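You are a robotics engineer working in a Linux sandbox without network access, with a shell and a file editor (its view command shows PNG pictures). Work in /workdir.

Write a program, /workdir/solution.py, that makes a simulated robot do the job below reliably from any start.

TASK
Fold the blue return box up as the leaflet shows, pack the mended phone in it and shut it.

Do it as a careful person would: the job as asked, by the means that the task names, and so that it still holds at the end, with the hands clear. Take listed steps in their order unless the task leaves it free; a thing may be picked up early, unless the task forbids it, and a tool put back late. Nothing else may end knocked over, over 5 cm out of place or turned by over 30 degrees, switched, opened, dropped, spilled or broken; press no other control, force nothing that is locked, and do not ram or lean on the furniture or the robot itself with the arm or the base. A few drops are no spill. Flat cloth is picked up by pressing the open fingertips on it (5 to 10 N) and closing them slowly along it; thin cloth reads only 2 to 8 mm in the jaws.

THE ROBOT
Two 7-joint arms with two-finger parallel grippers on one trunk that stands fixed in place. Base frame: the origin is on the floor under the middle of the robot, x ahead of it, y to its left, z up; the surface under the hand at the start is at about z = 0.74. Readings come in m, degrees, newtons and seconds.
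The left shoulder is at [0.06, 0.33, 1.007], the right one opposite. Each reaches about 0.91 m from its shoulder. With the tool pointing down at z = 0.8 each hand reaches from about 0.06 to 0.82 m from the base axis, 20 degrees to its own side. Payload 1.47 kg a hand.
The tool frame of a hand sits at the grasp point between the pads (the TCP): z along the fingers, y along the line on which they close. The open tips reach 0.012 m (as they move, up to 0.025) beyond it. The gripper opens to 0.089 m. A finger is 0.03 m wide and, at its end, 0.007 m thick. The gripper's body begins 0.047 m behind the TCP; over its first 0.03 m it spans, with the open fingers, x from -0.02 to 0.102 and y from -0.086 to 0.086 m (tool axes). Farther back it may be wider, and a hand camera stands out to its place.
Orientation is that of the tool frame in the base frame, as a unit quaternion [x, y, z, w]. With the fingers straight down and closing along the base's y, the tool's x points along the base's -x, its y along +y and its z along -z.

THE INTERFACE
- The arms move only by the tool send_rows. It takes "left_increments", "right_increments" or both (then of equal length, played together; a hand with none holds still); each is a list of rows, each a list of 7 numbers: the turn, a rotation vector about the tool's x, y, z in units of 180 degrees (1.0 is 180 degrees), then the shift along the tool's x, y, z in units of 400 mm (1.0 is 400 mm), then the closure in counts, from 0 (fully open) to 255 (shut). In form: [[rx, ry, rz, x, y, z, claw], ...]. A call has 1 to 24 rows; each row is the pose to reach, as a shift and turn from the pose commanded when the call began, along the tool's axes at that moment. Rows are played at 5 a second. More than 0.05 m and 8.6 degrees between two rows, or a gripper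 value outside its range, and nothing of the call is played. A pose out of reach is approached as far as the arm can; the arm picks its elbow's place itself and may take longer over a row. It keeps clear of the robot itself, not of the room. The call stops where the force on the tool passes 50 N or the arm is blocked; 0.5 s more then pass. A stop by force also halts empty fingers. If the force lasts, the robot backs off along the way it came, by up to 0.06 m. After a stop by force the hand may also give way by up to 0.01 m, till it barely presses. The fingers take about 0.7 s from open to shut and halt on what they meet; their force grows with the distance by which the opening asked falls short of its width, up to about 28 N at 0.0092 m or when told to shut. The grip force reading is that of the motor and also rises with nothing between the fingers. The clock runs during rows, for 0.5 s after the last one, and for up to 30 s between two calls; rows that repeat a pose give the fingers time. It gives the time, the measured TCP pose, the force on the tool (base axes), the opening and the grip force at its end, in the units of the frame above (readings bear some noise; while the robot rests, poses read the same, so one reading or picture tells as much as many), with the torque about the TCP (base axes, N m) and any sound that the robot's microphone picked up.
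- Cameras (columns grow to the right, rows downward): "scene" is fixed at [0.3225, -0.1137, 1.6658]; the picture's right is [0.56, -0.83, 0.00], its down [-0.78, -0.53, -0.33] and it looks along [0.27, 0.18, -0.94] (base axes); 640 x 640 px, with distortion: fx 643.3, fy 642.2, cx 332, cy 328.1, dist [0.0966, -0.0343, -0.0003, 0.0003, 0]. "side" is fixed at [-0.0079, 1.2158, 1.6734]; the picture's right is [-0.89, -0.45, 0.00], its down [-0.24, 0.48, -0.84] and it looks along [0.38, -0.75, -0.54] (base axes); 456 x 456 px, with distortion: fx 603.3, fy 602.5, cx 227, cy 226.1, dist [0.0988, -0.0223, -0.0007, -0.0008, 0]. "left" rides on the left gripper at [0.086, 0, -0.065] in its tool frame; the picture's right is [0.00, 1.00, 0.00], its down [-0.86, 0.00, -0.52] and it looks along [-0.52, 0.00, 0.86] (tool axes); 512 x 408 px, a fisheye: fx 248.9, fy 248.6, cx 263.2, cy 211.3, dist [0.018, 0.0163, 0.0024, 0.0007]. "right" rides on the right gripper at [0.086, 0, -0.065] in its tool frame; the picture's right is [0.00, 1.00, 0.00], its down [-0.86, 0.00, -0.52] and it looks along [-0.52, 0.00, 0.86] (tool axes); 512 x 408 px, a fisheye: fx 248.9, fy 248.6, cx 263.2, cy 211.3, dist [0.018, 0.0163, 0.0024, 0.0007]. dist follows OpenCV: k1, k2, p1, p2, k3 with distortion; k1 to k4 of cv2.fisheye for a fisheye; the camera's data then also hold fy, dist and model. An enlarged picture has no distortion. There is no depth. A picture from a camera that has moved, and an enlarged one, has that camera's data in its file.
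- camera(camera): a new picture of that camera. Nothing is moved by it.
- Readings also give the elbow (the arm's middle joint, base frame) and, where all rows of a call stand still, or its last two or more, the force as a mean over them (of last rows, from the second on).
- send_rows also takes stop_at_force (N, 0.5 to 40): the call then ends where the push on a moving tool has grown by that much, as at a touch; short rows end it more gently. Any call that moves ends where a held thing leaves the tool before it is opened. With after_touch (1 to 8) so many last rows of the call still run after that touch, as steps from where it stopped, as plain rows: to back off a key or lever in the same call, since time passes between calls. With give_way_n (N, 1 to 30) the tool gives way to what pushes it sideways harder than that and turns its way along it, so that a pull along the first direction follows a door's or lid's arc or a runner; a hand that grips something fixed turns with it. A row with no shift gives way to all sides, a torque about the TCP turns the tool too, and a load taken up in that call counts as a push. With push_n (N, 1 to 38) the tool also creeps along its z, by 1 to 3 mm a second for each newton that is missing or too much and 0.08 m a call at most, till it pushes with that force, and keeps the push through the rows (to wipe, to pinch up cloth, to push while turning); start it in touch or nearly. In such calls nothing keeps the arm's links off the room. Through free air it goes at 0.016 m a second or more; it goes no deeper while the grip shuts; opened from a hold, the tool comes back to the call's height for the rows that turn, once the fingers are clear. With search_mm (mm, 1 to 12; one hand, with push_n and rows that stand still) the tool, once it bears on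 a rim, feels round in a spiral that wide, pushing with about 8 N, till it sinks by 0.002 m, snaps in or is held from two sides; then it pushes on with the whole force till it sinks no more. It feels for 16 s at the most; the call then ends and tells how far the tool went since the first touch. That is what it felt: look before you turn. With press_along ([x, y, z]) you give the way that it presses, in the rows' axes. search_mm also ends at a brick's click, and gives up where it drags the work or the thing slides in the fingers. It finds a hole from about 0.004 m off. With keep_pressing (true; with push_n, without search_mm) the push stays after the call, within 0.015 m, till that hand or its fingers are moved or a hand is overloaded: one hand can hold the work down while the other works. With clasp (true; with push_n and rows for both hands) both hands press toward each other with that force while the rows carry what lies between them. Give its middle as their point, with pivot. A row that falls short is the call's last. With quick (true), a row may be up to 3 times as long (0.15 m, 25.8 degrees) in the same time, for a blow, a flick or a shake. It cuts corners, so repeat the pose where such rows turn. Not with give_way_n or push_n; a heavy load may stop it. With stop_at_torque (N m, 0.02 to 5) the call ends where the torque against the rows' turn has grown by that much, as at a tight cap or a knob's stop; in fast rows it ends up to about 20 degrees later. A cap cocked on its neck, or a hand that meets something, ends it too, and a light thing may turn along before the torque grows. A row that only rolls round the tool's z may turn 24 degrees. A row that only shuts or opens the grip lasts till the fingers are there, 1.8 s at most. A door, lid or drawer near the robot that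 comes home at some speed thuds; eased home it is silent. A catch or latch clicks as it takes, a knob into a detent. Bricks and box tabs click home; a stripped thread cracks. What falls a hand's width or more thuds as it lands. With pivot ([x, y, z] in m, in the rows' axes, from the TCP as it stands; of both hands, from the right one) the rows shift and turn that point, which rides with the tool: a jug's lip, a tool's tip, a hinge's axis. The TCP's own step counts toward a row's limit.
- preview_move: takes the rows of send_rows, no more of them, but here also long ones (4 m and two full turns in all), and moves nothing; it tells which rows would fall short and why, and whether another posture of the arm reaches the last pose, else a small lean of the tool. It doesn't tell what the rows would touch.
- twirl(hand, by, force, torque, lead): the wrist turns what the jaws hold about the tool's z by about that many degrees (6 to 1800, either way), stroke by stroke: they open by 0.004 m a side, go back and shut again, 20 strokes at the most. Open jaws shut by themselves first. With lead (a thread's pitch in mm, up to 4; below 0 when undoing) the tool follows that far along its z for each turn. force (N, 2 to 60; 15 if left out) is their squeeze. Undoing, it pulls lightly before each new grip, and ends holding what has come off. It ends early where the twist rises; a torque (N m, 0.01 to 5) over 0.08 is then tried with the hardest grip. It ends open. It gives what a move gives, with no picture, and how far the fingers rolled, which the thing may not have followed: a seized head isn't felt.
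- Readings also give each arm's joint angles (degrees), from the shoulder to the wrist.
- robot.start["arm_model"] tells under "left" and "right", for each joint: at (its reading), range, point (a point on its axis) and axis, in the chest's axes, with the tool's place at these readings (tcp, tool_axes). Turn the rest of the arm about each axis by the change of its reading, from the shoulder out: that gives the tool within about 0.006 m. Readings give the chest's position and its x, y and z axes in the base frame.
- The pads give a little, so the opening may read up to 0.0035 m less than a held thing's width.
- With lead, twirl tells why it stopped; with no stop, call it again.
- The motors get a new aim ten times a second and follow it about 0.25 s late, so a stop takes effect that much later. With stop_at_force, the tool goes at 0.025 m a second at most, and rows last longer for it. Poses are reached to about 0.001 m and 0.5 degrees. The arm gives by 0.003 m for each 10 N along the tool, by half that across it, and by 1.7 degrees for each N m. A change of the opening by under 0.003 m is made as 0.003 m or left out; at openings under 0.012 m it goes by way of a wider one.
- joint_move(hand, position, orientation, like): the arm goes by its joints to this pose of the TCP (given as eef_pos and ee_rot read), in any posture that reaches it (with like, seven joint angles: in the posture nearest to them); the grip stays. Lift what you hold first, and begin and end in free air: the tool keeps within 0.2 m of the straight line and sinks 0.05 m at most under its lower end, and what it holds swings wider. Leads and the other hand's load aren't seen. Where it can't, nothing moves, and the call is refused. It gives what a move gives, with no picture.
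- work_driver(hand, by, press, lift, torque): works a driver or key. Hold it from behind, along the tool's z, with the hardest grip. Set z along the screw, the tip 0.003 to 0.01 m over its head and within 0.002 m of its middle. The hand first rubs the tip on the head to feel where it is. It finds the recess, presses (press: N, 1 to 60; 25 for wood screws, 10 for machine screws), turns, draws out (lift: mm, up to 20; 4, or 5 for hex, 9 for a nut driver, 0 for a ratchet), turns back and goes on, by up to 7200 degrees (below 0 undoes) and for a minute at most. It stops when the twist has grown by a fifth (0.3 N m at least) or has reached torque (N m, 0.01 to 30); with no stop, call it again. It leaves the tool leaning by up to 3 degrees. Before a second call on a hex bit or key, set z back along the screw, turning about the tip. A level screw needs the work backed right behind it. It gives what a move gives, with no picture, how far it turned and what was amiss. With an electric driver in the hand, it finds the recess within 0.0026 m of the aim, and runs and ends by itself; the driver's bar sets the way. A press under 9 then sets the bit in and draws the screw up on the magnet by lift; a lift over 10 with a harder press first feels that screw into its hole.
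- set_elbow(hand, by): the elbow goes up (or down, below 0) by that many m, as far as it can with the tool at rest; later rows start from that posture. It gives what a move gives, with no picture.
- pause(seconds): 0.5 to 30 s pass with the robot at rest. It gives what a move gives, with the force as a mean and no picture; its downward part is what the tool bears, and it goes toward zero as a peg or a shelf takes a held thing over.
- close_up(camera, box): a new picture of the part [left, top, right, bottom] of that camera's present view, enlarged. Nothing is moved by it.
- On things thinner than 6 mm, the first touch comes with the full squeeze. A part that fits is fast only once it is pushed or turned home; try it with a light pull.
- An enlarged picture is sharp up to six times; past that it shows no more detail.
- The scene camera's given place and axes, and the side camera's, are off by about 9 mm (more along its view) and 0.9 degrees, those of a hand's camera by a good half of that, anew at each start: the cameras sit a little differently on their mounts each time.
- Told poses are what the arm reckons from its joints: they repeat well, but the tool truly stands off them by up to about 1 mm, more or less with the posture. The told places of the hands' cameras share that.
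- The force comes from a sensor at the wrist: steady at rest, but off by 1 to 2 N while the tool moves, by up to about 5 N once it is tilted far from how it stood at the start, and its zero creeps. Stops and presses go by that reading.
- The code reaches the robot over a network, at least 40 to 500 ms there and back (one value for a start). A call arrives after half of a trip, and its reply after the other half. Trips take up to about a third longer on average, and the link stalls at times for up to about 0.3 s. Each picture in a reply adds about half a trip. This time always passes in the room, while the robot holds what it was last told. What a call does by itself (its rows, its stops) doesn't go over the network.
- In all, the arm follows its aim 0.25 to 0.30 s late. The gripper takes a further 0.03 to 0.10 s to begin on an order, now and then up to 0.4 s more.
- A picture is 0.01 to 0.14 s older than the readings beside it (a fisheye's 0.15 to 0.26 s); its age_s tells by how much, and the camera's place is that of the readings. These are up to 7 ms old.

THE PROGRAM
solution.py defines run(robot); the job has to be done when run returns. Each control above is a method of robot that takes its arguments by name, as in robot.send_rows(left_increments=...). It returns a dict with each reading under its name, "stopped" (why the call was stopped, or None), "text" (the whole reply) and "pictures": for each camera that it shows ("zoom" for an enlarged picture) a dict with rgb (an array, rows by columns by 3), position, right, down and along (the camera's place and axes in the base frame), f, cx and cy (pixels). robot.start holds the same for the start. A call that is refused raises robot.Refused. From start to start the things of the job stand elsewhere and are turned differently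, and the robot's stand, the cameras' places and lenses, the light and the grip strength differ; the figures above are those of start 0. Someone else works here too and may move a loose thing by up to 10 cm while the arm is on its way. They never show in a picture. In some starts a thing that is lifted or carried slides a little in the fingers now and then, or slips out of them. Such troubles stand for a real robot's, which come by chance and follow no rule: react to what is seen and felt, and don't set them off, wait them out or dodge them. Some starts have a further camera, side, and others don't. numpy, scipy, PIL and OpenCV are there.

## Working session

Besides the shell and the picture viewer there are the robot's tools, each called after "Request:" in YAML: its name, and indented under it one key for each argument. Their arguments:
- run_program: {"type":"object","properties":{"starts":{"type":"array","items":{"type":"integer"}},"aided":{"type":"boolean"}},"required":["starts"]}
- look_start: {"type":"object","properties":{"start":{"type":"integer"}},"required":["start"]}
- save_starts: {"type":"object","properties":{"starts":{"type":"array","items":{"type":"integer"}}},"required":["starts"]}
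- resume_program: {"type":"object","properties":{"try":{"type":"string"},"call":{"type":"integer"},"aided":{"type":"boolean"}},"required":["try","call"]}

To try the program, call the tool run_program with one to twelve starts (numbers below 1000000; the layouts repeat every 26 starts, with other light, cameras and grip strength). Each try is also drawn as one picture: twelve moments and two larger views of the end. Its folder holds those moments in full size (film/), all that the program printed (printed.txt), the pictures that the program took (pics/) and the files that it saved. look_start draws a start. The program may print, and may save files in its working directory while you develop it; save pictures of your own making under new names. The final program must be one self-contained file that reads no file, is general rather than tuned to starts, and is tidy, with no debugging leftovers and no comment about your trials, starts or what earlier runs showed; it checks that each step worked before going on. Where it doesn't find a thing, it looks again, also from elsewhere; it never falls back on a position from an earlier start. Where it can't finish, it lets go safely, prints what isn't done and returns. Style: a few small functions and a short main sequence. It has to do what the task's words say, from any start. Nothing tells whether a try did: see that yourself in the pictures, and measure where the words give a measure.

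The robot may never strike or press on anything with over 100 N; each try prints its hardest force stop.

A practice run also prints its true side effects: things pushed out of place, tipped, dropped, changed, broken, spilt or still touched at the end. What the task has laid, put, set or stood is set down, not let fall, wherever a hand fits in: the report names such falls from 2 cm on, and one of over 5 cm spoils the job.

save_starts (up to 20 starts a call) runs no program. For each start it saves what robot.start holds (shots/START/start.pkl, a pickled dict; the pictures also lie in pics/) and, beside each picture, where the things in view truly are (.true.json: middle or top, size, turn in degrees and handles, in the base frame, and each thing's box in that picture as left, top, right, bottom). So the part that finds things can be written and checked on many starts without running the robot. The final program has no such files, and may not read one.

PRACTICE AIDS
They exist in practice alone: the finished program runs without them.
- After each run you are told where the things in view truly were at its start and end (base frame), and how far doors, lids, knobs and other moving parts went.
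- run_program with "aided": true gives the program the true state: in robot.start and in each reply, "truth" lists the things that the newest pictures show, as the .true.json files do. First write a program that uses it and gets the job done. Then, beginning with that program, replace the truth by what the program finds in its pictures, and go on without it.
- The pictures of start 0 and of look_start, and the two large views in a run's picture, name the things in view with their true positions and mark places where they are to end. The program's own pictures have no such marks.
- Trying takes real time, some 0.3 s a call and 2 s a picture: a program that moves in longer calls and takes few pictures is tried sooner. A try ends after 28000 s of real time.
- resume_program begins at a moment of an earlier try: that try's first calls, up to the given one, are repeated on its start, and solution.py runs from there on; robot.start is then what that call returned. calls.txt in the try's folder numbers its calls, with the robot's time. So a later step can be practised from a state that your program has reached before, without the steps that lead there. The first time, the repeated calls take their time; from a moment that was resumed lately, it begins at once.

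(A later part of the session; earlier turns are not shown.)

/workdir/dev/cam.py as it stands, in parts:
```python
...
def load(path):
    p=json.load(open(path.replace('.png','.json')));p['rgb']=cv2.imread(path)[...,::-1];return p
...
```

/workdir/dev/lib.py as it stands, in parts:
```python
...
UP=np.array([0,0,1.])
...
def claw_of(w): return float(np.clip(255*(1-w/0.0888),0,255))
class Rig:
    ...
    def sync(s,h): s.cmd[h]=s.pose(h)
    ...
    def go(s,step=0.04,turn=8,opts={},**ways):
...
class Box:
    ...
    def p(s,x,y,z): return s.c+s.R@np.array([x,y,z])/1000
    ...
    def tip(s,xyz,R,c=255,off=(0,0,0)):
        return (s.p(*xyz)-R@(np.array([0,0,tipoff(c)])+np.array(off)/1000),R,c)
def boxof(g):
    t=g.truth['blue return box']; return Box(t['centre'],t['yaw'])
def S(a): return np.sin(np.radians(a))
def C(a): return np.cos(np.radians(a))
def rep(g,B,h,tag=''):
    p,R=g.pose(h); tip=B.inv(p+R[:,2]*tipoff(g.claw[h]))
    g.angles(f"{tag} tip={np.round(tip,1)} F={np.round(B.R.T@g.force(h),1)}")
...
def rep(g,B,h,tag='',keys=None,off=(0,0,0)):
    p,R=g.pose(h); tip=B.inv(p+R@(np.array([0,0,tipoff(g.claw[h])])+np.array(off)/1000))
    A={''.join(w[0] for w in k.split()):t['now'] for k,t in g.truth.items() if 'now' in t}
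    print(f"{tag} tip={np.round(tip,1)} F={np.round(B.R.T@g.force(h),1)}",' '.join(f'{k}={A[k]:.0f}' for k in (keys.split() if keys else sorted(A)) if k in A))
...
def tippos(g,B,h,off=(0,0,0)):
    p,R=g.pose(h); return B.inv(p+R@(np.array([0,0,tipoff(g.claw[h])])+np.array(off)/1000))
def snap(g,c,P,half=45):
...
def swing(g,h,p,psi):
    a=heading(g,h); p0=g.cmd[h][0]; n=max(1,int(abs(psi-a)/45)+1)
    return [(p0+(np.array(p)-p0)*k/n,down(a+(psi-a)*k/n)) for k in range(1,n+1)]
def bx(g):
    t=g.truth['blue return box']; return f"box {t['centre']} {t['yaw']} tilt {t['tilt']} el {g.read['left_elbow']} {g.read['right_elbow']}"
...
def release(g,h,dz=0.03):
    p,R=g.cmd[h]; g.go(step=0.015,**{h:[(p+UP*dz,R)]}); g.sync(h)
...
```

```bash
cd /workdir; ls; ls dev runs; cat dev/lib.py; echo ------; cat dev/e4.py
```

```text
dev
pics
runs
shots
solution.py
start0
dev:
all0.png
all1.png
all2.png
cam.py
e1.py
e2.py
e3.py
e4.py
geo.py
lib.py
mont.py
o1.py
ortho.png
room.py
v.png

runs:
003_start13
004_start6
005_start6
006_start6
007_start6
008_start6
009_start6
010_start6
011_start6
012_start6
013_start6
014_start6
015_start6
016_start6
import numpy as np, cv2, pickle, time
from scipy.spatial.transform import Rotation as Rot
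np.set_printoptions(suppress=True,precision=4,linewidth=160)
HANDS=('left','right')
UP=np.array([0,0,1.])
def unit(v):
    v=np.asarray(v,float); return v/np.linalg.norm(v)
def frame(z,x):
    z=unit(z); x=np.asarray(x,float); x=unit(x-z*(x@z)); return np.column_stack([x,np.cross(z,x),z])
def rot(axis,deg): return Rot.from_rotvec(unit(axis)*np.radians(deg)).as_matrix()
def claw_of(w): return float(np.clip(255*(1-w/0.0888),0,255))
class Rig:
    def __init__(s,robot):
        s.robot=robot; s.read=robot.start; s.truth={}; s.cmd={}; s.claw={}
        s.note(robot.start)
        for h in HANDS:
            s.sync(h); s.claw[h]=claw_of(s.read[h+'_gripper_width'])
            if s.claw[h]>245: s.claw[h]=255
    def note(s,r):
        if 'left_eef_pos' in r: s.read=r
        for t in r.get('truth',[]) or []: s.truth[t['name'].replace('blue return box ','')]=t
        return r
    def pose(s,h): return np.array(s.read[h+'_eef_pos']),Rot.from_quat(s.read[h+'_ee_rot']).as_matrix()
    def force(s,h): return np.array(s.read[h+'_ft_force'])
    def sync(s,h): s.cmd[h]=s.pose(h)
    def dense(s,h,way,step,turn):
        out=[]; p0,R0=s.cmd[h]; c0=s.claw[h]
        for w in way:
            p,R=np.asarray(w[0],float),w[1]; c=w[2] if len(w)>2 else c0
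            rv=Rot.from_matrix(R0.T@R).as_rotvec()
            n=max(1,int(np.ceil(max(np.linalg.norm(p-p0)/step,np.degrees(np.linalg.norm(rv))/turn))))
            for k in range(1,n+1): out.append((p0+(p-p0)*k/n,R0@Rot.from_rotvec(rv*k/n).as_matrix(),c0+(c-c0)*k/n))
            p0,R0,c0=p,R,c
        return out
    def rows(s,h,seq):
        p0,R0=s.cmd[h]
        return [[*(Rot.from_matrix(R0.T@R).as_rotvec()/np.pi).tolist(),*(R0.T@(p-p0)/0.4).tolist(),float(c)] for p,R,c in seq]
    def go(s,step=0.04,turn=8,opts={},**ways):
        seqs={h:s.dense(h,w,step,turn) for h,w in ways.items()}
        n=max(map(len,seqs.values()))
        for h in seqs: seqs[h]+=[seqs[h][-1]]*(n-len(seqs[h]))
        for i in range(0,n,24):
            r=s.note(s.robot.send_rows(**{h+'_increments':s.rows(h,q[i:i+24]) for h,q in seqs.items()},**opts))
            for h,q in seqs.items():
                p,R,c=q[i:i+24][-1]; s.cmd[h]=(p,R); s.claw[h]=c
            if r['stopped']:
                'as much as was asked' in r['stopped'] or print('  stopped:',r['stopped'][:110])
                for h in seqs: s.sync(h)
                return r
        return r
    def show(s,tag=''):
        r=s.read
        print(tag,'t=%.0f'%r['time'],*[f"{h[0]} p={np.array(r[h+'_eef_pos'])} e={np.round((np.array(r[h+'_eef_pos'])-s.cmd[h][0])*1000,1)} F={np.round(r[h+'_ft_force'],1)} w={r[h+'_gripper_width']}" for h in HANDS])
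    def angles(s,tag=''):
        print(tag,' '.join(f"{''.join(w[0] for w in k.split())}={t['now']:.0f}" for k,t in sorted(s.truth.items()) if 'now' in t))
    def cam(s,c): return s.note(s.robot.camera(camera=c))['pictures'][c]
    def zoom(s,c,box): return s.note(s.robot.close_up(camera=c,box=[int(v) for v in box]))['pictures']['zoom']
def project(pic, P):
    P=np.asarray(P,float); d=P-np.asarray(pic['position'])
    X=d@np.asarray(pic['right']);Y=d@np.asarray(pic['down']);Z=d@np.asarray(pic['along'])
    f=pic['f'];fy=pic.get('fy',f);k=pic.get('dist')
    if pic.get('model')=='fisheye':
        r=np.hypot(X,Y);t=np.arctan2(r,Z);t2=t*t
        s=t*(1+t2*(k[0]+t2*(k[1]+t2*(k[2]+t2*k[3]))))/np.maximum(r,1e-9);x=X*s;y=Y*s
    else:
        x=X/Z;y=Y/Z
        if k is not None:
            r2=x*x+y*y;s=1+r2*(k[0]+r2*(k[1]+r2*k[4]))
            x,y=x*s+2*k[2]*x*y+k[3]*(r2+2*x*x),y*s+k[2]*(r2+2*y*y)+2*k[3]*x*y
    return np.stack([f*x+pic['cx'],fy*y+pic['cy']],-1)
TZ=0.740
def tipoff(c):
    w=0.0888*(1-c/255); return float(np.interp(w,[0,0.01,0.02,0.04,0.06,0.075,0.0888],[0.0246,0.0251,0.0252,0.0241,0.0209,0.0168,0.0121]))
class Box:
    def __init__(s,c,yaw):
        s.c=np.array([c[0],c[1],TZ]); s.R=rot(UP,yaw); s.yaw=yaw
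    def p(s,x,y,z): return s.c+s.R@np.array([x,y,z])/1000
    def inv(s,p): return s.R.T@(np.asarray(p)-s.c)*1000
    def ori(s,z,x): return s.R@frame(z,x)
    def tip(s,xyz,R,c=255,off=(0,0,0)):
        return (s.p(*xyz)-R@(np.array([0,0,tipoff(c)])+np.array(off)/1000),R,c)
def boxof(g):
    t=g.truth['blue return box']; return Box(t['centre'],t['yaw'])
def S(a): return np.sin(np.radians(a))
def C(a): return np.cos(np.radians(a))
def rep(g,B,h,tag=''):
    p,R=g.pose(h); tip=B.inv(p+R[:,2]*tipoff(g.claw[h]))
    g.angles(f"{tag} tip={np.round(tip,1)} F={np.round(B.R.T@g.force(h),1)}")
def press(g,B,h,xy,R,c=255,F=8,z0=12):
    g.go(**{h:[B.tip((*xy,z0),R,c)]})
    g.go(step=0.003,**{h:[B.tip((*xy,-4),R,c)]},opts=dict(stop_at_force=2))
    p,R=g.cmd[h]; g.go(**{h:[(p-UP*F*0.0003,R)]})
def rep(g,B,h,tag='',keys=None,off=(0,0,0)):
    p,R=g.pose(h); tip=B.inv(p+R@(np.array([0,0,tipoff(g.claw[h])])+np.array(off)/1000))
    A={''.join(w[0] for w in k.split()):t['now'] for k,t in g.truth.items() if 'now' in t}
    print(f"{tag} tip={np.round(tip,1)} F={np.round(B.R.T@g.force(h),1)}",' '.join(f'{k}={A[k]:.0f}' for k in (keys.split() if keys else sorted(A)) if k in A))
_go=Rig.go
def tippos(g,B,h,off=(0,0,0)):
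    p,R=g.pose(h); return B.inv(p+R@(np.array([0,0,tipoff(g.claw[h])])+np.array(off)/1000))
def snap(g,c,P,half=45):
    if c in HANDS:
        p,R=g.pose(c); pic=dict(g.robot.start['pictures'][c]) if 'pictures' in g.robot.start and c in g.robot.start['pictures'] else dict(f=248.9,cx=263.2,cy=211.3,model='fisheye',dist=[.018,.016,0,0])
        pic.update(position=p+R@[0.086,0,-0.065],right=R@[0,1,0],down=R@[-0.856,0,-0.517],along=R@[-0.517,0,0.856]); W,H=512,408
    else:
        if not hasattr(g,'pic'+c): setattr(g,'pic'+c,g.robot.start['pictures'][c] if c in g.robot.start.get('pictures',{}) else g.cam(c))
        pic=getattr(g,'pic'+c); H,W=pic['rgb'].shape[:2]
    u,v=project(pic,P); u=np.clip(u,half,W-half); v=np.clip(v,half,H-half)
    return g.zoom(c,[u-half,v-half,u+half,v+half])
def down(psi): return frame([0,0,-1],[C(psi),S(psi),0])
def heading(g,h):
    x=g.cmd[h][1]; z=x[:,2]; ax=np.cross(z,[0,0,-1.]); n=np.linalg.norm(ax)
    x=(rot(ax,np.degrees(np.arctan2(n,-z[2])))@x if n>1e-6 else x)[:,0]
    a=np.degrees(np.arctan2(x[1],x[0]))
    if h=='left' and a>165: a-=360
    if h=='right' and a<-165: a+=360
    return a
def swing(g,h,p,psi):
    a=heading(g,h); p0=g.cmd[h][0]; n=max(1,int(abs(psi-a)/45)+1)
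    return [(p0+(np.array(p)-p0)*k/n,down(a+(psi-a)*k/n)) for k in range(1,n+1)]
def bx(g):
    t=g.truth['blue return box']; return f"box {t['centre']} {t['yaw']} tilt {t['tilt']} el {g.read['left_elbow']} {g.read['right_elbow']}"
def still(g,h):
    g.go(**{h:[g.cmd[h]]*3}); return g.force(h)
def trim(g,h,want,f0,n=5,tol=0.8,k=0.0005,log=False):
    for i in range(n):
        e=g.force(h)-f0-want
        if log: print('   trim',np.round(g.force(h)-f0,1))
        if np.linalg.norm(e)<tol: break
        p,R=g.cmd[h]; d=e*k*np.array([1,1,0.7]); q=(p+d,R)
        g.go(**{h:[q,q,q]})
def hold(g,B,h,xy,R,c=255,F=20,lat=(0,0),z0=15):
    g.go(**{h:[B.tip((*xy,z0),R,c)]}); f0=g.force(h)
    g.go(step=0.003,**{h:[B.tip((*xy,-4),R,c)]},opts=dict(stop_at_force=2))
    p,R=g.cmd[h]; out=unit((p-[0.06,0.33 if h=='left' else -0.33,0])*[1,1,0])
    g.go(step=0.003,**{h:[(p-UP*F*0.0005-out*F*0.00025,R)]})
    trim(g,h,B.R@np.array([*lat,F]),f0,tol=1.5,log=True)
    return f0
def hold(g,B,h,xy,R,c=255,F=20,z0=8):
    g.go(**{h:[B.tip((*xy,z0+10),R,c)]}); g.go(step=0.01,**{h:[B.tip((*xy,z0),R,c)]})
    r=g.go(**{h:[g.cmd[h]]*4},opts=dict(push_n=F,keep_pressing=True,press_along=(R.T@-UP).tolist()))
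    g.sync(h); return r
def release(g,h,dz=0.03):
    p,R=g.cmd[h]; g.go(step=0.015,**{h:[(p+UP*dz,R)]}); g.sync(h)
def catch_edge(g,B,h,T,off,s0,N,inward,K=None,log=False):
    """T(s,z): pose with pad edge s mm along the outward direction. returns commanded s,z and measured s"""
    g.go(**{h:[T(s0+6,30),T(s0+6,8)]}); f0=still(g,h)
    g.go(step=0.003,**{h:[T(s0+6,-4)]},opts=dict(stop_at_force=2))
    z=tippos(g,B,h,off)[2]; s=s0-1
    for i in range(10):
        g.go(step=0.003,**{h:[T(s,z)]*3})
        F=B.R.T@(g.force(h)-f0); n=-F@inward
        if log: rep(g,B,h,f'edge {s:.1f} {z:.1f}',K,off)
        if n>N-1+0.5*max(F[2],0): break
        s-=np.clip((N-n)*0.7,1,3.5); z+=np.clip((F[2]-0.5)*0.4,-0.3,1)
    return s,z,-tippos(g,B,h,off)@inward,f0
------
def run(robot):
    g=Rig(robot); B=boxof(g); K='fw rfe lfe'
    g.go(left=swing(g,'left',B.p(-80,90,150),-6),right=swing(g,'right',B.p(100,-100,150),-96))
    RL=B.ori([0,-S(22),-C(22)],[0,1,0])
    hold(g,B,'left',(-5,35),RL,c=claw_of(0.075),F=30,z0=12); rep(g,B,'left','hold',K); print(bx(g),g.read['left_torque'])
    w=36; c=claw_of(w/1000); RR=B.ori([0,S(8),-C(8)],[1,0,0]); off=(0,w/2,0)
    T=lambda y,z:B.tip((30,-y,z),RR,c,off)
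    g.go(right=[T(112,60)]); g.show()
    y,z0,y1,f0=catch_edge(g,B,'right',T,off,104,10,np.array([0,1,0]),K,True)
    print('holder',B.R.T@g.force('left'),bx(g)); g.cam('side')
    for A in (10,20,30):
        g.go(step=0.003,right=[T(y-48*(1-C(a)),z0+48*S(a)) for a in (A-5,A)]); rep(g,B,'right',f'lift {A}',K,off)
    print(bx(g))
    g.go(step=0.005,right=[T(110,25),T(110,2)]); rep(g,B,'right',f'free',K,off)
    if g.truth['front wall']['now']<3: return
    g.go(step=0.004,right=[T(y1,2),T(y1-5,12),T(y1-12,20),T(y1-22,25)]); rep(g,B,'right',f'under',K,off);print(bx(g))
    for x,z,t in ((58,30,0),(58,30,20),(35,25,0),(25,12,0),(22,8,0),(22,5,0),(22,5,10)):
        g.go(step=0.004,right=[T(58,30),T(x,z)]); 
        if t: g.note(robot.pause(seconds=t))
        rep(g,B,'right',f'x{x}',K,off)
        g.go(step=0.008,right=[T(58,30),T(90,15)]); rep(g,B,'right',f'  back',K,off)
    print(bx(g))
```

View /workdir/start0/pics/000_scene.png

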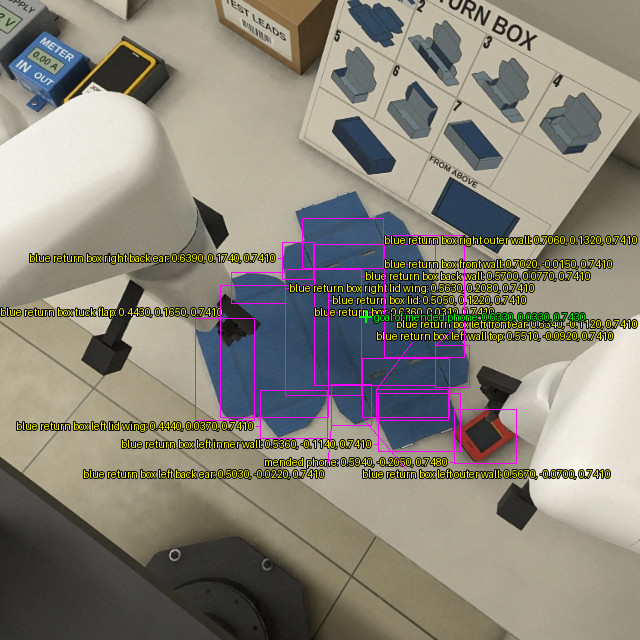

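View /workdir/dev/ortho.png

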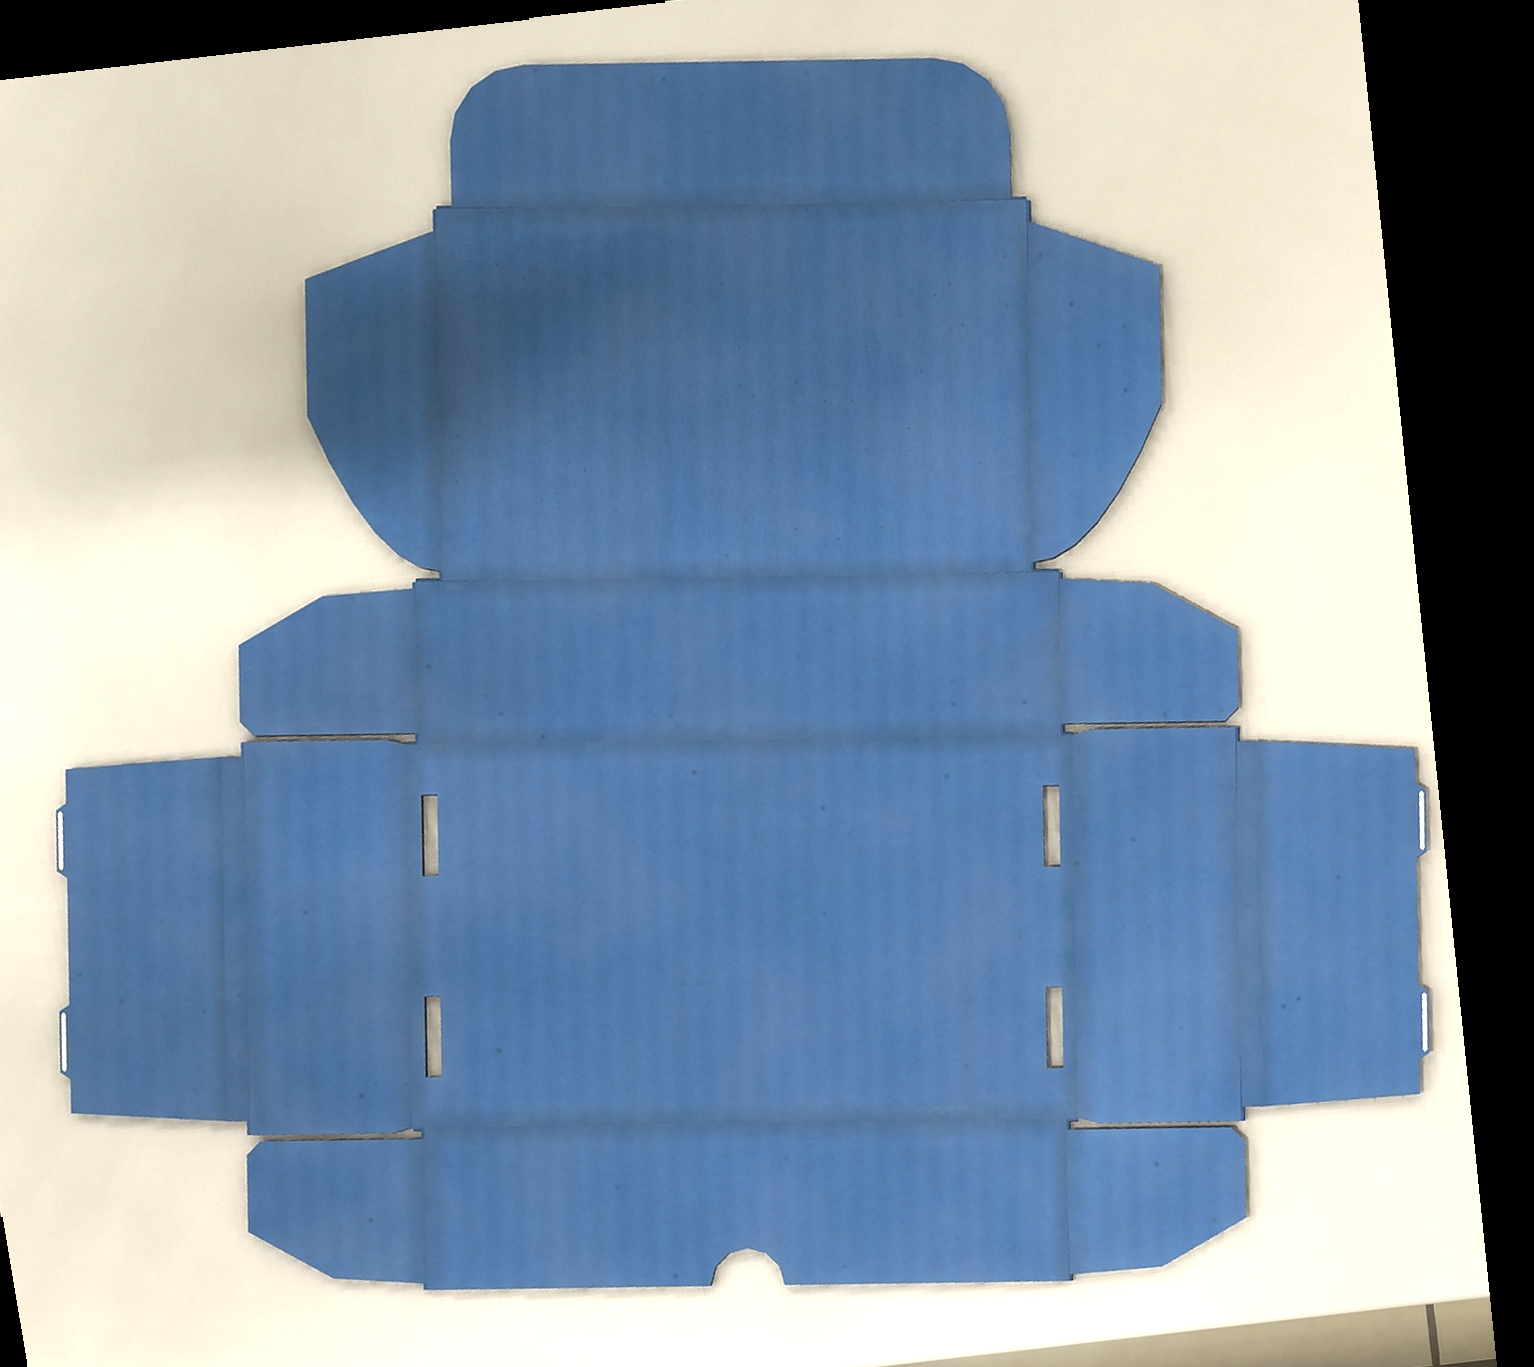

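```bash
cd /workdir; cat runs/016_start6/printed.txt | tail -20; ls runs/016_start6 runs/016_start6/film; cat dev/mont.py; cat dev/cam.py; python3 -c "
import json
t=json.load(open('shots/6/pics/000_scene.true.json')) if __import__('os').path.exists('shots/6/pics/000_scene.true.json') else None
print(json.dumps(t)[:6000])"; ls shots/6 shots/6/pics
```

```text
  stopped: stopped in row 4 (left hand): the force on the tool passed its limit at 50 N (the readings are from after the 
hold tip=[-3.  37.2  8.8] F=[-0.9 -2.1  4.1] fw=0 rfe=-0 lfe=-0
box [0.459, 0.103, 0.742] -96.0 tilt 0 el [0.3, 0.3368, 1.183] [0.1031, -0.2841, 1.2979] [-0.05, -0.06, 0.0]
 t=14 l p=[0.5016 0.1023 0.7645] e=[0.2 0.  0.1] F=[-1.7  0.9  3.2] w=0.0747 r p=[0.3573 0.0845 0.8256] e=[-0.5  0.1 -1. ] F=[0.  0.3 0.3] w=0.0357
edge 103.0 1.0 tip=[  29.7 -102.5    1.2] F=[ 0.2 -0.2  0.2] fw=0 rfe=-0 lfe=-0
edge 99.5 1.0 tip=[ 29.8 -99.3   1.2] F=[-0.2 -0.9  0.1] fw=-0 rfe=0 lfe=0
edge 96.0 0.9 tip=[ 29.4 -96.1   1. ] F=[ 0.3 -0.4  0.2] fw=-0 rfe=0 lfe=0
edge 92.5 0.8 tip=[ 29.5 -92.5   1.1] F=[-0.3 -0.4  0. ] fw=-0 rfe=0 lfe=0
edge 89.0 0.7 tip=[ 30.1 -88.7   1.2] F=[-0.4 -0.3  0.1] fw=-0 rfe=0 lfe=0
edge 85.5 0.6 tip=[ 29.2 -86.1   0.8] F=[-0.2 -2.   2.6] fw=-0 rfe=0 lfe=0
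edge 82.0 1.6 tip=[ 30.3 -82.4   1. ] F=[ 0.4 -1.4  0.3] fw=-0 rfe=0 lfe=0
edge 78.5 1.6 tip=[ 29.7 -78.3   2.7] F=[ 0.5 -1.5  2.6] fw=-0 rfe=0 lfe=0
edge 75.0 2.5 tip=[ 29.3 -74.7   3.6] F=[-0.6 -0.8  2.1] fw=-0 rfe=0 lfe=0
edge 71.5 3.2 tip=[ 29.6 -70.9   3.7] F=[ 0.4 -0.9  2. ] fw=-0 rfe=0 lfe=0
holder [-0.1099  0.089   1.1   ] box [0.482, 0.099, 0.742] -96.0 tilt 0 el [0.3, 0.337, 1.1829] [0.196, -0.2102, 1.243]
lift 10 tip=[ 30.  -66.8  11.4] F=[ 0.1  0.2 -0.5] fw=-0 rfe=0 lfe=0
lift 20 tip=[ 29.3 -64.6  20.1] F=[-0.   0.3 -0.4] fw=-0 rfe=0 lfe=0
lift 30 tip=[ 29.9 -61.2  27.8] F=[ 0.  -0.1 -0.3] fw=-0 rfe=0 lfe=0
box [0.482, 0.099, 0.742] -96.0 tilt 0 el [0.3, 0.337, 1.1829] [0.19, -0.2181, 1.2502]
free tip=[  29.5 -109.6    1.4] F=[0.1 0.1 0.1] fw=-0 rfe=0 lfe=0
runs/016_start6:
calls.txt
film
film.png
pics
printed.txt
solution.py

runs/016_start6/film:
00_0s.png
01_5s.png
02_5s.png
03_11s.png
04_18s.png
05_24s.png
06_24s.png
07_29s.png
08_36s.png
09_41s.png
10_41s.png
11_41s.png
import sys,glob,cv2,numpy as np
# mont.py rundir pattern cols size
d=sorted(glob.glob(f'/workdir/runs/{sys.argv[1]}*'))[-1]; pat=sys.argv[2] if len(sys.argv)>2 else '*zoom'
cols=int(sys.argv[3]) if len(sys.argv)>3 else 2; sz=int(sys.argv[4]) if len(sys.argv)>4 else 500
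F=sorted(glob.glob(f'{d}/pics/{pat}.png'))
if len(sys.argv)>5: F=eval('F['+sys.argv[5]+']')
I=[]
for f in F:
    i=cv2.imread(f); s=sz/max(i.shape[:2]); i=cv2.resize(i,None,fx=s,fy=s,interpolation=cv2.INTER_AREA); o=np.zeros((sz,sz,3),np.uint8); o[:i.shape[0],:i.shape[1]]=(255*(i/255.)**0.7).astype(np.uint8)[:sz,:sz]
    cv2.putText(o,f.split('/')[-1][:-4],(4,16),0,0.5,(0,0,255),1); I.append(o)
while len(I)%cols: I.append(np.zeros_like(I[0]))
cv2.imwrite('/workdir/dev/v.png',np.vstack([np.hstack(I[i:i+cols]) for i in range(0,len(I),cols)]))
import numpy as np, cv2, json
def project(pic, P):
    P=np.asarray(P,float); d=P-np.asarray(pic['position'])
    X=d@np.asarray(pic['right']);Y=d@np.asarray(pic['down']);Z=d@np.asarray(pic['along'])
    f=pic['f'];fy=pic.get('fy',f);k=pic.get('dist')
    if pic.get('model')=='fisheye':
        r=np.hypot(X,Y);t=np.arctan2(r,Z);t2=t*t
        s=t*(1+t2*(k[0]+t2*(k[1]+t2*(k[2]+t2*k[3]))))/np.maximum(r,1e-9);x=X*s;y=Y*s
    else:
        x=X/Z;y=Y/Z
        if k is not None:
            r2=x*x+y*y;s=1+r2*(k[0]+r2*(k[1]+r2*k[4]))
            x,y=x*s+2*k[2]*x*y+k[3]*(r2+2*x*x),y*s+k[2]*(r2+2*y*y)+2*k[3]*x*y
    return np.stack([f*x+pic['cx'],fy*y+pic['cy']],-1)
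def load(path):
    p=json.load(open(path.replace('.png','.json')));p['rgb']=cv2.imread(path)[...,::-1];return p
def ortho(pic,c,yaw,xr,yr,res,z=0.743):
    xs=np.arange(xr[0],xr[1],res);ys=np.arange(yr[1],yr[0],-res)
    X,Y=np.meshgrid(xs,ys);a=np.radians(yaw)
    P=np.stack([c[0]+X*np.cos(a)-Y*np.sin(a),c[1]+X*np.sin(a)+Y*np.cos(a),np.full_like(X,z)],-1)
    uv=project(pic,P).astype(np.float32)
    return cv2.remap(np.ascontiguousarray(pic['rgb']),uv[...,0],uv[...,1],cv2.INTER_CUBIC)
{"time_s": 0.0, "things": [{"name": "blue return box", "centre": [0.458, 0.104, 0.741], "size": [0.196, 0.113, 0.003], "yaw": -96.0, "tilt": 0, "foot_top_z": [0.74, 0.743], "box": [176, 314, 318, 405]}, {"name": "mended phone", "centre": [0.56, -0.242, 0.748], "size": [0.05, 0.118, 0.017], "yaw": 41.0, "tilt": 0, "foot_top_z": [0.74, 0.757], "box": [443, 252, 523, 327]}, {"name": "blue return box inside", "top": [0.462, 0.104, 0.743], "size": [0.152, 0.086], "yaw": -96.0}, {"name": "blue return box left inner wall", "centre": [0.475, 0.28, 0.741], "handles": [[0.477, 0.296, 0.741]], "moves": "turns", "axis": [0.99, -0.1, 0.0], "pivot": [0.473, 0.257, 0.741], "now": 0.0, "shut_open": [90.0, 0.0], "box": [106, 312, 149, 386]}, {"name": "blue return box left wall top", "centre": [0.473, 0.253, 0.741], "moves": "turns", "axis": [0.99, -0.1, 0.0], "pivot": [0.472, 0.25, 0.741], "now": 0.0, "shut_open": [90.0, 0.0], "box": [138, 313, 153, 387]}, {"name": "blue return box left outer wall", "centre": [0.47, 0.226, 0.741], "moves": "turns", "axis": [0.99, -0.1, 0.0], "pivot": [0.468, 0.202, 0.741], "now": 0.0, "shut_open": [90.0, 0.0], "box": [142, 311, 187, 392]}, {"name": "blue return box left back ear", "centre": [0.548, 0.215, 0.741], "handles": [[0.546, 0.235, 0.741]], "moves": "turns", "axis":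 [0.99, -0.1, 0.0], "pivot": [0.548, 0.191, 0.741], "now": 0.0, "shut_open": [90.0, 0.0], "box": [153, 285, 192, 313]}, {"name": "blue return box right inner wall", "centre": [0.44, -0.072, 0.741], "handles": [[0.438, -0.087, 0.741]], "moves": "turns", "axis": [-0.99, 0.1, 0.0], "pivot": [0.442, -0.048, 0.741], "now": 0.0, "shut_open": [90.0, 0.0], "box": [348, 334, 387, 407]}, {"name": "blue return box left front ear", "centre": [0.391, 0.231, 0.741], "handles": [[0.397, 0.251, 0.741]], "moves": "turns", "axis": [0.99, -0.1, 0.0], "pivot": [0.386, 0.207, 0.741], "now": -0.0, "shut_open": [90.0, 0.0], "box": [139, 390, 178, 424]}, {"name": "blue return box left lid wing", "centre": [0.629, 0.192, 0.741], "handles": [[0.642, 0.204, 0.741]], "moves": "turns", "axis": [0.99, -0.1, 0.0], "pivot": [0.623, 0.175, 0.741], "now": 0.0, "shut_open": [90.0, 0.0], "box": [175, 217, 206, 282]}, {"name": "blue return box right wall top", "centre": [0.443, -0.045, 0.741], "moves": "turns", "axis": [-0.99, 0.1, 0.0], "pivot": [0.443, -0.041, 0.741], "now": 0.0, "shut_open": [90.0, 0.0], "box": [343, 333, 355, 407]}, {"name": "blue return box right outer wall", "centre": [0.445, -0.018, 0.741], "moves": "turns", "axis": [-0.99, 0.1, 0.0], "pivot": [0.448, 0.006, 0.741], "now": 0.0, "shut_open": [90.0, 0.0], "box": [311, 327, 352, 409]}, {"name": "blue return box back wall", "centre": [0.538, 0.096, 0.741], "moves": "turns", "axis": [-0.1, -0.99, 0.0], "pivot": [0.514, 0.099, 0.741], "now": -0.0, "shut_open": [90.0, 0.0], "box": [188, 283, 321, 328]}, {"name": "blue return box right front ear", "centre": [0.367, -0.007, 0.741], "handles": [[0.369, -0.027, 0.741]], "moves": "turns", "axis": [-0.99, 0.1, 0.0], "pivot": [0.367, 0.018, 0.741], "now": -0.0, "shut_open": [90.0, 0.0], "box": [305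, 407, 343, 437]}, {"name": "blue return box right back ear", "centre": [0.525, -0.022, 0.741], "handles": [[0.519, -0.042, 0.741]], "moves": "turns", "axis": [-0.99, 0.1, 0.0], "pivot": [0.529, 0.002, 0.741], "now": 0.0, "shut_open": [90.0, 0.0], "box": [316, 298, 353, 329]}, {"name": "blue return box front wall", "centre": [0.378, 0.112, 0.741], "moves": "turns", "axis": [0.1, 0.99, 0.0], "pivot": [0.401, 0.11, 0.741], "now": 0.0, "shut_open": [90.0, 0.0], "box": [173, 391, 309, 438]}]}
shots/6:
pics
start.pkl

shots/6/pics:
000_left.json
000_left.png
000_left.true.json
000_right.json
000_right.png
000_right.true.json
000_scene.json
000_scene.png
000_scene.true.json
000_side.json
000_side.png
000_side.true.json
```

```bash
cd /workdir; cat >> dev/lib.py <<'EOF'
def hold(g,B,h,xy,R,c=255,F=20,z0=16):
    g.go(**{h:[B.tip((*xy,z0+10),R,c)]}); g.go(step=0.01,**{h:[B.tip((*xy,z0),R,c)]})
    g.go(step=0.004,**{h:[B.tip((*xy,-4),R,c)]},opts=dict(stop_at_force=3))
    r=g.go(**{h:[g.cmd[h]]*5},opts=dict(push_n=F,keep_pressing=True,press_along=(R.T@-UP).tolist()))
    g.sync(h); return r
EOF
sed -i 's/F=30,z0=12/F=30,z0=18/' dev/e4.py; cat dev/lib.py dev/e4.py > solution.py
```

```text
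(no output)
```

Request:
run_program:
  starts: [6]
  aided: true

```text
start 6: the program ran to its end; ended at 37 s after 22 calls; force stops 1, the hardest at 50 N; side effects: return box is still touched; picture: runs/017_start6/film.png
truly, at the start (base frame, m): blue return box middle [0.458, 0.104, 0.741], turned -96.0 degrees; mended phone middle [0.56, -0.242, 0.748], turned 41.0 degrees; blue return box inside top [0.462, 0.104, 0.743], turned -96.0 degrees; blue return box left inner wall middle [0.475, 0.28, 0.741], turned to 0.0 degrees (shut 90.0, open 0.0); blue return box left wall top middle [0.473, 0.253, 0.741], turned to 0.0 degrees (shut 90.0, open 0.0); blue return box left outer wall middle [0.47, 0.226, 0.741], turned to 0.0 degrees (shut 90.0, open 0.0); blue return box left back ear middle [0.548, 0.215, 0.741], turned to 0.0 degrees (shut 90.0, open 0.0); blue return box right inner wall middle [0.44, -0.072, 0.741], turned to 0.0 degrees (shut 90.0, open 0.0); blue return box left front ear middle [0.391, 0.231, 0.741], turned to -0.0 degrees (shut 90.0, open 0.0); blue return box left lid wing middle [0.629, 0.192, 0.741], turned to 0.0 degrees (shut 90.0, open 0.0); blue return box right wall top middle [0.443, -0.045, 0.741], turned to 0.0 degrees (shut 90.0, open 0.0); blue return box right outer wall middle [0.445, -0.018, 0.741], turned to 0.0 degrees (shut 90.0, open 0.0); blue return box back wall middle [0.538, 0.096, 0.741], turned to -0.0 degrees (shut 90.0, open 0.0); blue return box right front ear middle [0.367, -0.007, 0.741], turned to -0.0 degrees (shut 90.0, open 0.0); blue return box right back ear middle [0.525, -0.022, 0.741], turned to 0.0 degrees (shut 90.0, open 0.0); blue return box front wall middle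 [0.378, 0.112, 0.741], turned to 0.0 degrees (shut 90.0, open 0.0)
truly, at the end (base frame, m): blue return box middle [0.465, 0.103, 0.742], turned -95.0 degrees; mended phone middle [0.56, -0.242, 0.748], turned 41.0 degrees; blue return box inside top [0.469, 0.102, 0.743], turned -95.0 degrees; blue return box back wall middle [0.546, 0.095, 0.742], turned to 0.1 degrees (shut 90.0, open 0.0); blue return box front wall middle [0.385, 0.11, 0.742], turned to -0.1 degrees (shut 90.0, open 0.0); blue return box right front ear middle [0.375, -0.009, 0.742], turned to 0.0 degrees (shut 90.0, open 0.0); blue return box lid middle [0.624, 0.088, 0.742], turned to 0.3 degrees (shut 90.0, open 0.0); blue return box left back ear middle [0.555, 0.214, 0.742], turned to 0.2 degrees (shut 90.0, open 0.0); blue return box left outer wall middle [0.477, 0.224, 0.742], turned to 0.8 degrees (shut 90.0, open 0.0); blue return box right back ear middle [0.533, -0.024, 0.742], turned to 0.2 degrees (shut 90.0, open 0.0); blue return box right outer wall middle [0.454, -0.019, 0.742], turned to 0.6 degrees (shut 90.0, open 0.0); blue return box left wall top middle [0.479, 0.252, 0.742], turned to -0.1 degrees (shut 90.0, open 0.0); blue return box left front ear middle [0.398, 0.229, 0.742], turned to 0.1 degrees (shut 90.0, open 0.0); blue return box right wall top middle [0.451, -0.047, 0.742], turned to -0.0 degrees (shut 90.0, open 0.0); blue return box left lid wing middle [0.636, 0.191, 0.742], turned to 0.0 degrees (shut 90.0, open 0.0); blue return box right lid wing middle [0.616, -0.016, 0.742], turned to 0.1 degrees (shut 90.0, open 0.0)
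truly, parts that move: blue return box left inner wall turns from 90 (shut) to 0 (open) degrees: 0 at the start, 0 to 0 on the way, 0 at the end; blue return box left wall top turns from 90 (shut) to 0 (open) degrees: 0 at the start, -0.1 to 0 on the way, -0.1 at the end; blue return box left outer wall turns from 90 (shut) to 0 (open) degrees: 0 at the start, 0 to 1 on the way, 0.8 at the end; blue return box left back ear turns from 90 (shut) to 0 (open) degrees: 0 at the start, 0 to 0.2 on the way, 0.2 at the end; blue return box right inner wall turns from 90 (shut) to 0 (open) degrees: 0 at the start, 0 to 0 on the way, 0 at the end; blue return box left front ear turns from 90 (shut) to 0 (open) degrees: -0 at the start, -0 to 0.1 on the way, 0.1 at the end; blue return box left lid wing turns from 90 (shut) to 0 (open) degrees: 0 at the start, 0 to 0 on the way, 0 at the end; blue return box right wall top turns from 90 (shut) to 0 (open) degrees: 0 at the start, 0 to 0 on the way, -0 at the end
hold tip=[-2.7 38.1  6.3] F=[-3.4 -6.8 29.8] fw=0 rfe=-0 lfe=-0
box [0.461, 0.103, 0.741] -96.0 tilt 0 el [0.2998, 0.3371, 1.184] [0.1029, -0.2851, 1.298] [0.39, -0.11, 0.06]
 t=17 l p=[0.5023 0.1018 0.762 ] e=[ 0.2 -0.2  0. ] F=[-5.8  3.6 29. ] w=0.0787 r p=[0.3577 0.0835 0.8266] e=[-0.1 -0.9  0. ] F=[ 0.1 -0.1  0. ] w=0.036
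edge 103.0 1.0 tip=[  29.3 -102.5    1.1] F=[0.1 0.3 0.1] fw=0 rfe=-0 lfe=-0
edge 99.5 0.9 tip=[  29.7 -100.1    0.8] F=[-1.3 -1.5  0.9] fw=0 rfe=-0 lfe=-0
edge 96.0 1.2 tip=[ 29.7 -99.4   0.7] F=[ 0.6 -5.4  2.2] fw=0 rfe=-0 lfe=-0
edge 92.8 1.9 tip=[ 30.6 -97.6   0.9] F=[ 0.8 -7.3  1.6] fw=0 rfe=-0 lfe=-0
edge 91.0 2.4 tip=[ 30.1 -97.    0.8] F=[ 1.6 -8.5  2.1] fw=0 rfe=-0 lfe=-0
edge 90.0 3.2 tip=[ 30.5 -95.9   1. ] F=[ 1.5 -8.8  0.8] fw=0 rfe=-0 lfe=-0
edge 89.0 3.4 tip=[ 30.5 -95.5   0.9] F=[  2.2 -10.    1.3] fw=0 rfe=-0 lfe=-0
holder [-1.6752 -1.2821 29.2   ] box [0.464, 0.102, 0.742] -95.0 tilt 0 el [0.3001, 0.336, 1.1832] [0.1901, -0.21, 1.246]
lift 10 tip=[ 31.1 -94.5   8.2] F=[ 1.4 -9.7 -1.1] fw=5 rfe=-0 lfe=-0
lift 20 tip=[ 31.3 -93.1  16.8] F=[  2.5 -10.3  -0.8] fw=6 rfe=-0 lfe=-0
lift 30 tip=[ 30.9 -91.4  24. ] F=[  2.5 -12.4  -0.2] fw=8 rfe=-0 lfe=-0
box [0.466, 0.101, 0.747] -95.0 tilt 6 el [0.3001, 0.336, 1.1832] [0.1831, -0.2189, 1.2549]
  stopped: stopped in row 4 (left hand): the force on the tool passed its limit at 50 N (the readings are from after the 
free tip=[ 31.2 -91.7  24. ] F=[-0.1  0.1 -0.4] fw=-0 rfe=0 lfe=0
```

```bash
cd /workdir; cat >> dev/lib.py <<'EOF'
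def pinch_pose(B,pin,out,tilt,w,side,z=3):
    """pin: xy of the pinning pad's inner face; out: unit xy toward the free edge; tilt>0 raises the outer finger"""
    o=np.array([*out,0.]); e=o*C(tilt)+UP*S(tilt); zt=o*S(tilt)-UP*C(tilt)
    R=B.R@np.column_stack([np.cross(side*e,zt),side*e,zt]); c=claw_of(w/1000)
    return B.tip(np.array([*pin,z])+e*w/2,R,c)
def press_opts(g,h,F,keep=True): return dict(push_n=F,keep_pressing=keep,press_along=(g.cmd[h][1].T@-UP).tolist())
EOF
cat > dev/e5.py <<'EOF'
def run(robot):
    g=Rig(robot); B=boxof(g); K='fw rfe lfe'; h='right'
    g.go(left=swing(g,'left',B.p(-200,50,250),-90),right=swing(g,'right',B.p(40,-80,150),-96))
    out=(0,-1); side=-1
    P=lambda t,w,z=3,y=-42:pinch_pose(B,(45,y),out,t,w,side,z)
    print(P(0,70)[1], g.cmd[h][1])
    g.go(right=[P(-3,72,40)]); g.go(step=0.01,right=[P(-3,72,10)])
    g.go(step=0.004,right=[P(-3,72,-4)],opts=dict(stop_at_force=3)); rep(g,B,h,'touch',K,(0,36,0))
    z=tippos(g,B,h,(0,36,0))[2]
    g.go(right=[g.cmd[h]]*4,opts=press_opts(g,h,20,False)); rep(g,B,h,'press',K,(0,36,0)); print(g.read['right_torque'],g.read['text'][:300])
    g.cmd[h]=P(-3,72,z)[:2]
    def step(t,w):
        r=g.go(turn=2.5,right=[P(t,w,z),P(t,w,z)],opts=press_opts(g,h,20,False)); rep(g,B,h,f't{t} w{w}',K,(0,w/2,0)); print('    ',g.read['right_gripper_width'],g.read['right_finger_force'],g.read['right_torque'],bx(g)[:45])
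    step(-3,66); step(-3,61); snap(g,'side',B.p(45,-80,0),40)
    step(3,61); step(9,58); snap(g,'side',B.p(45,-80,0),40); step(15,58); step(22,55); step(30,55); snap(g,'side',B.p(45,-80,0),40)
    step(30,80)
    release(g,h); rep(g,B,h,'free',K)
EOF
cat dev/lib.py dev/e5.py > solution.py
```

```text
(no output)
```

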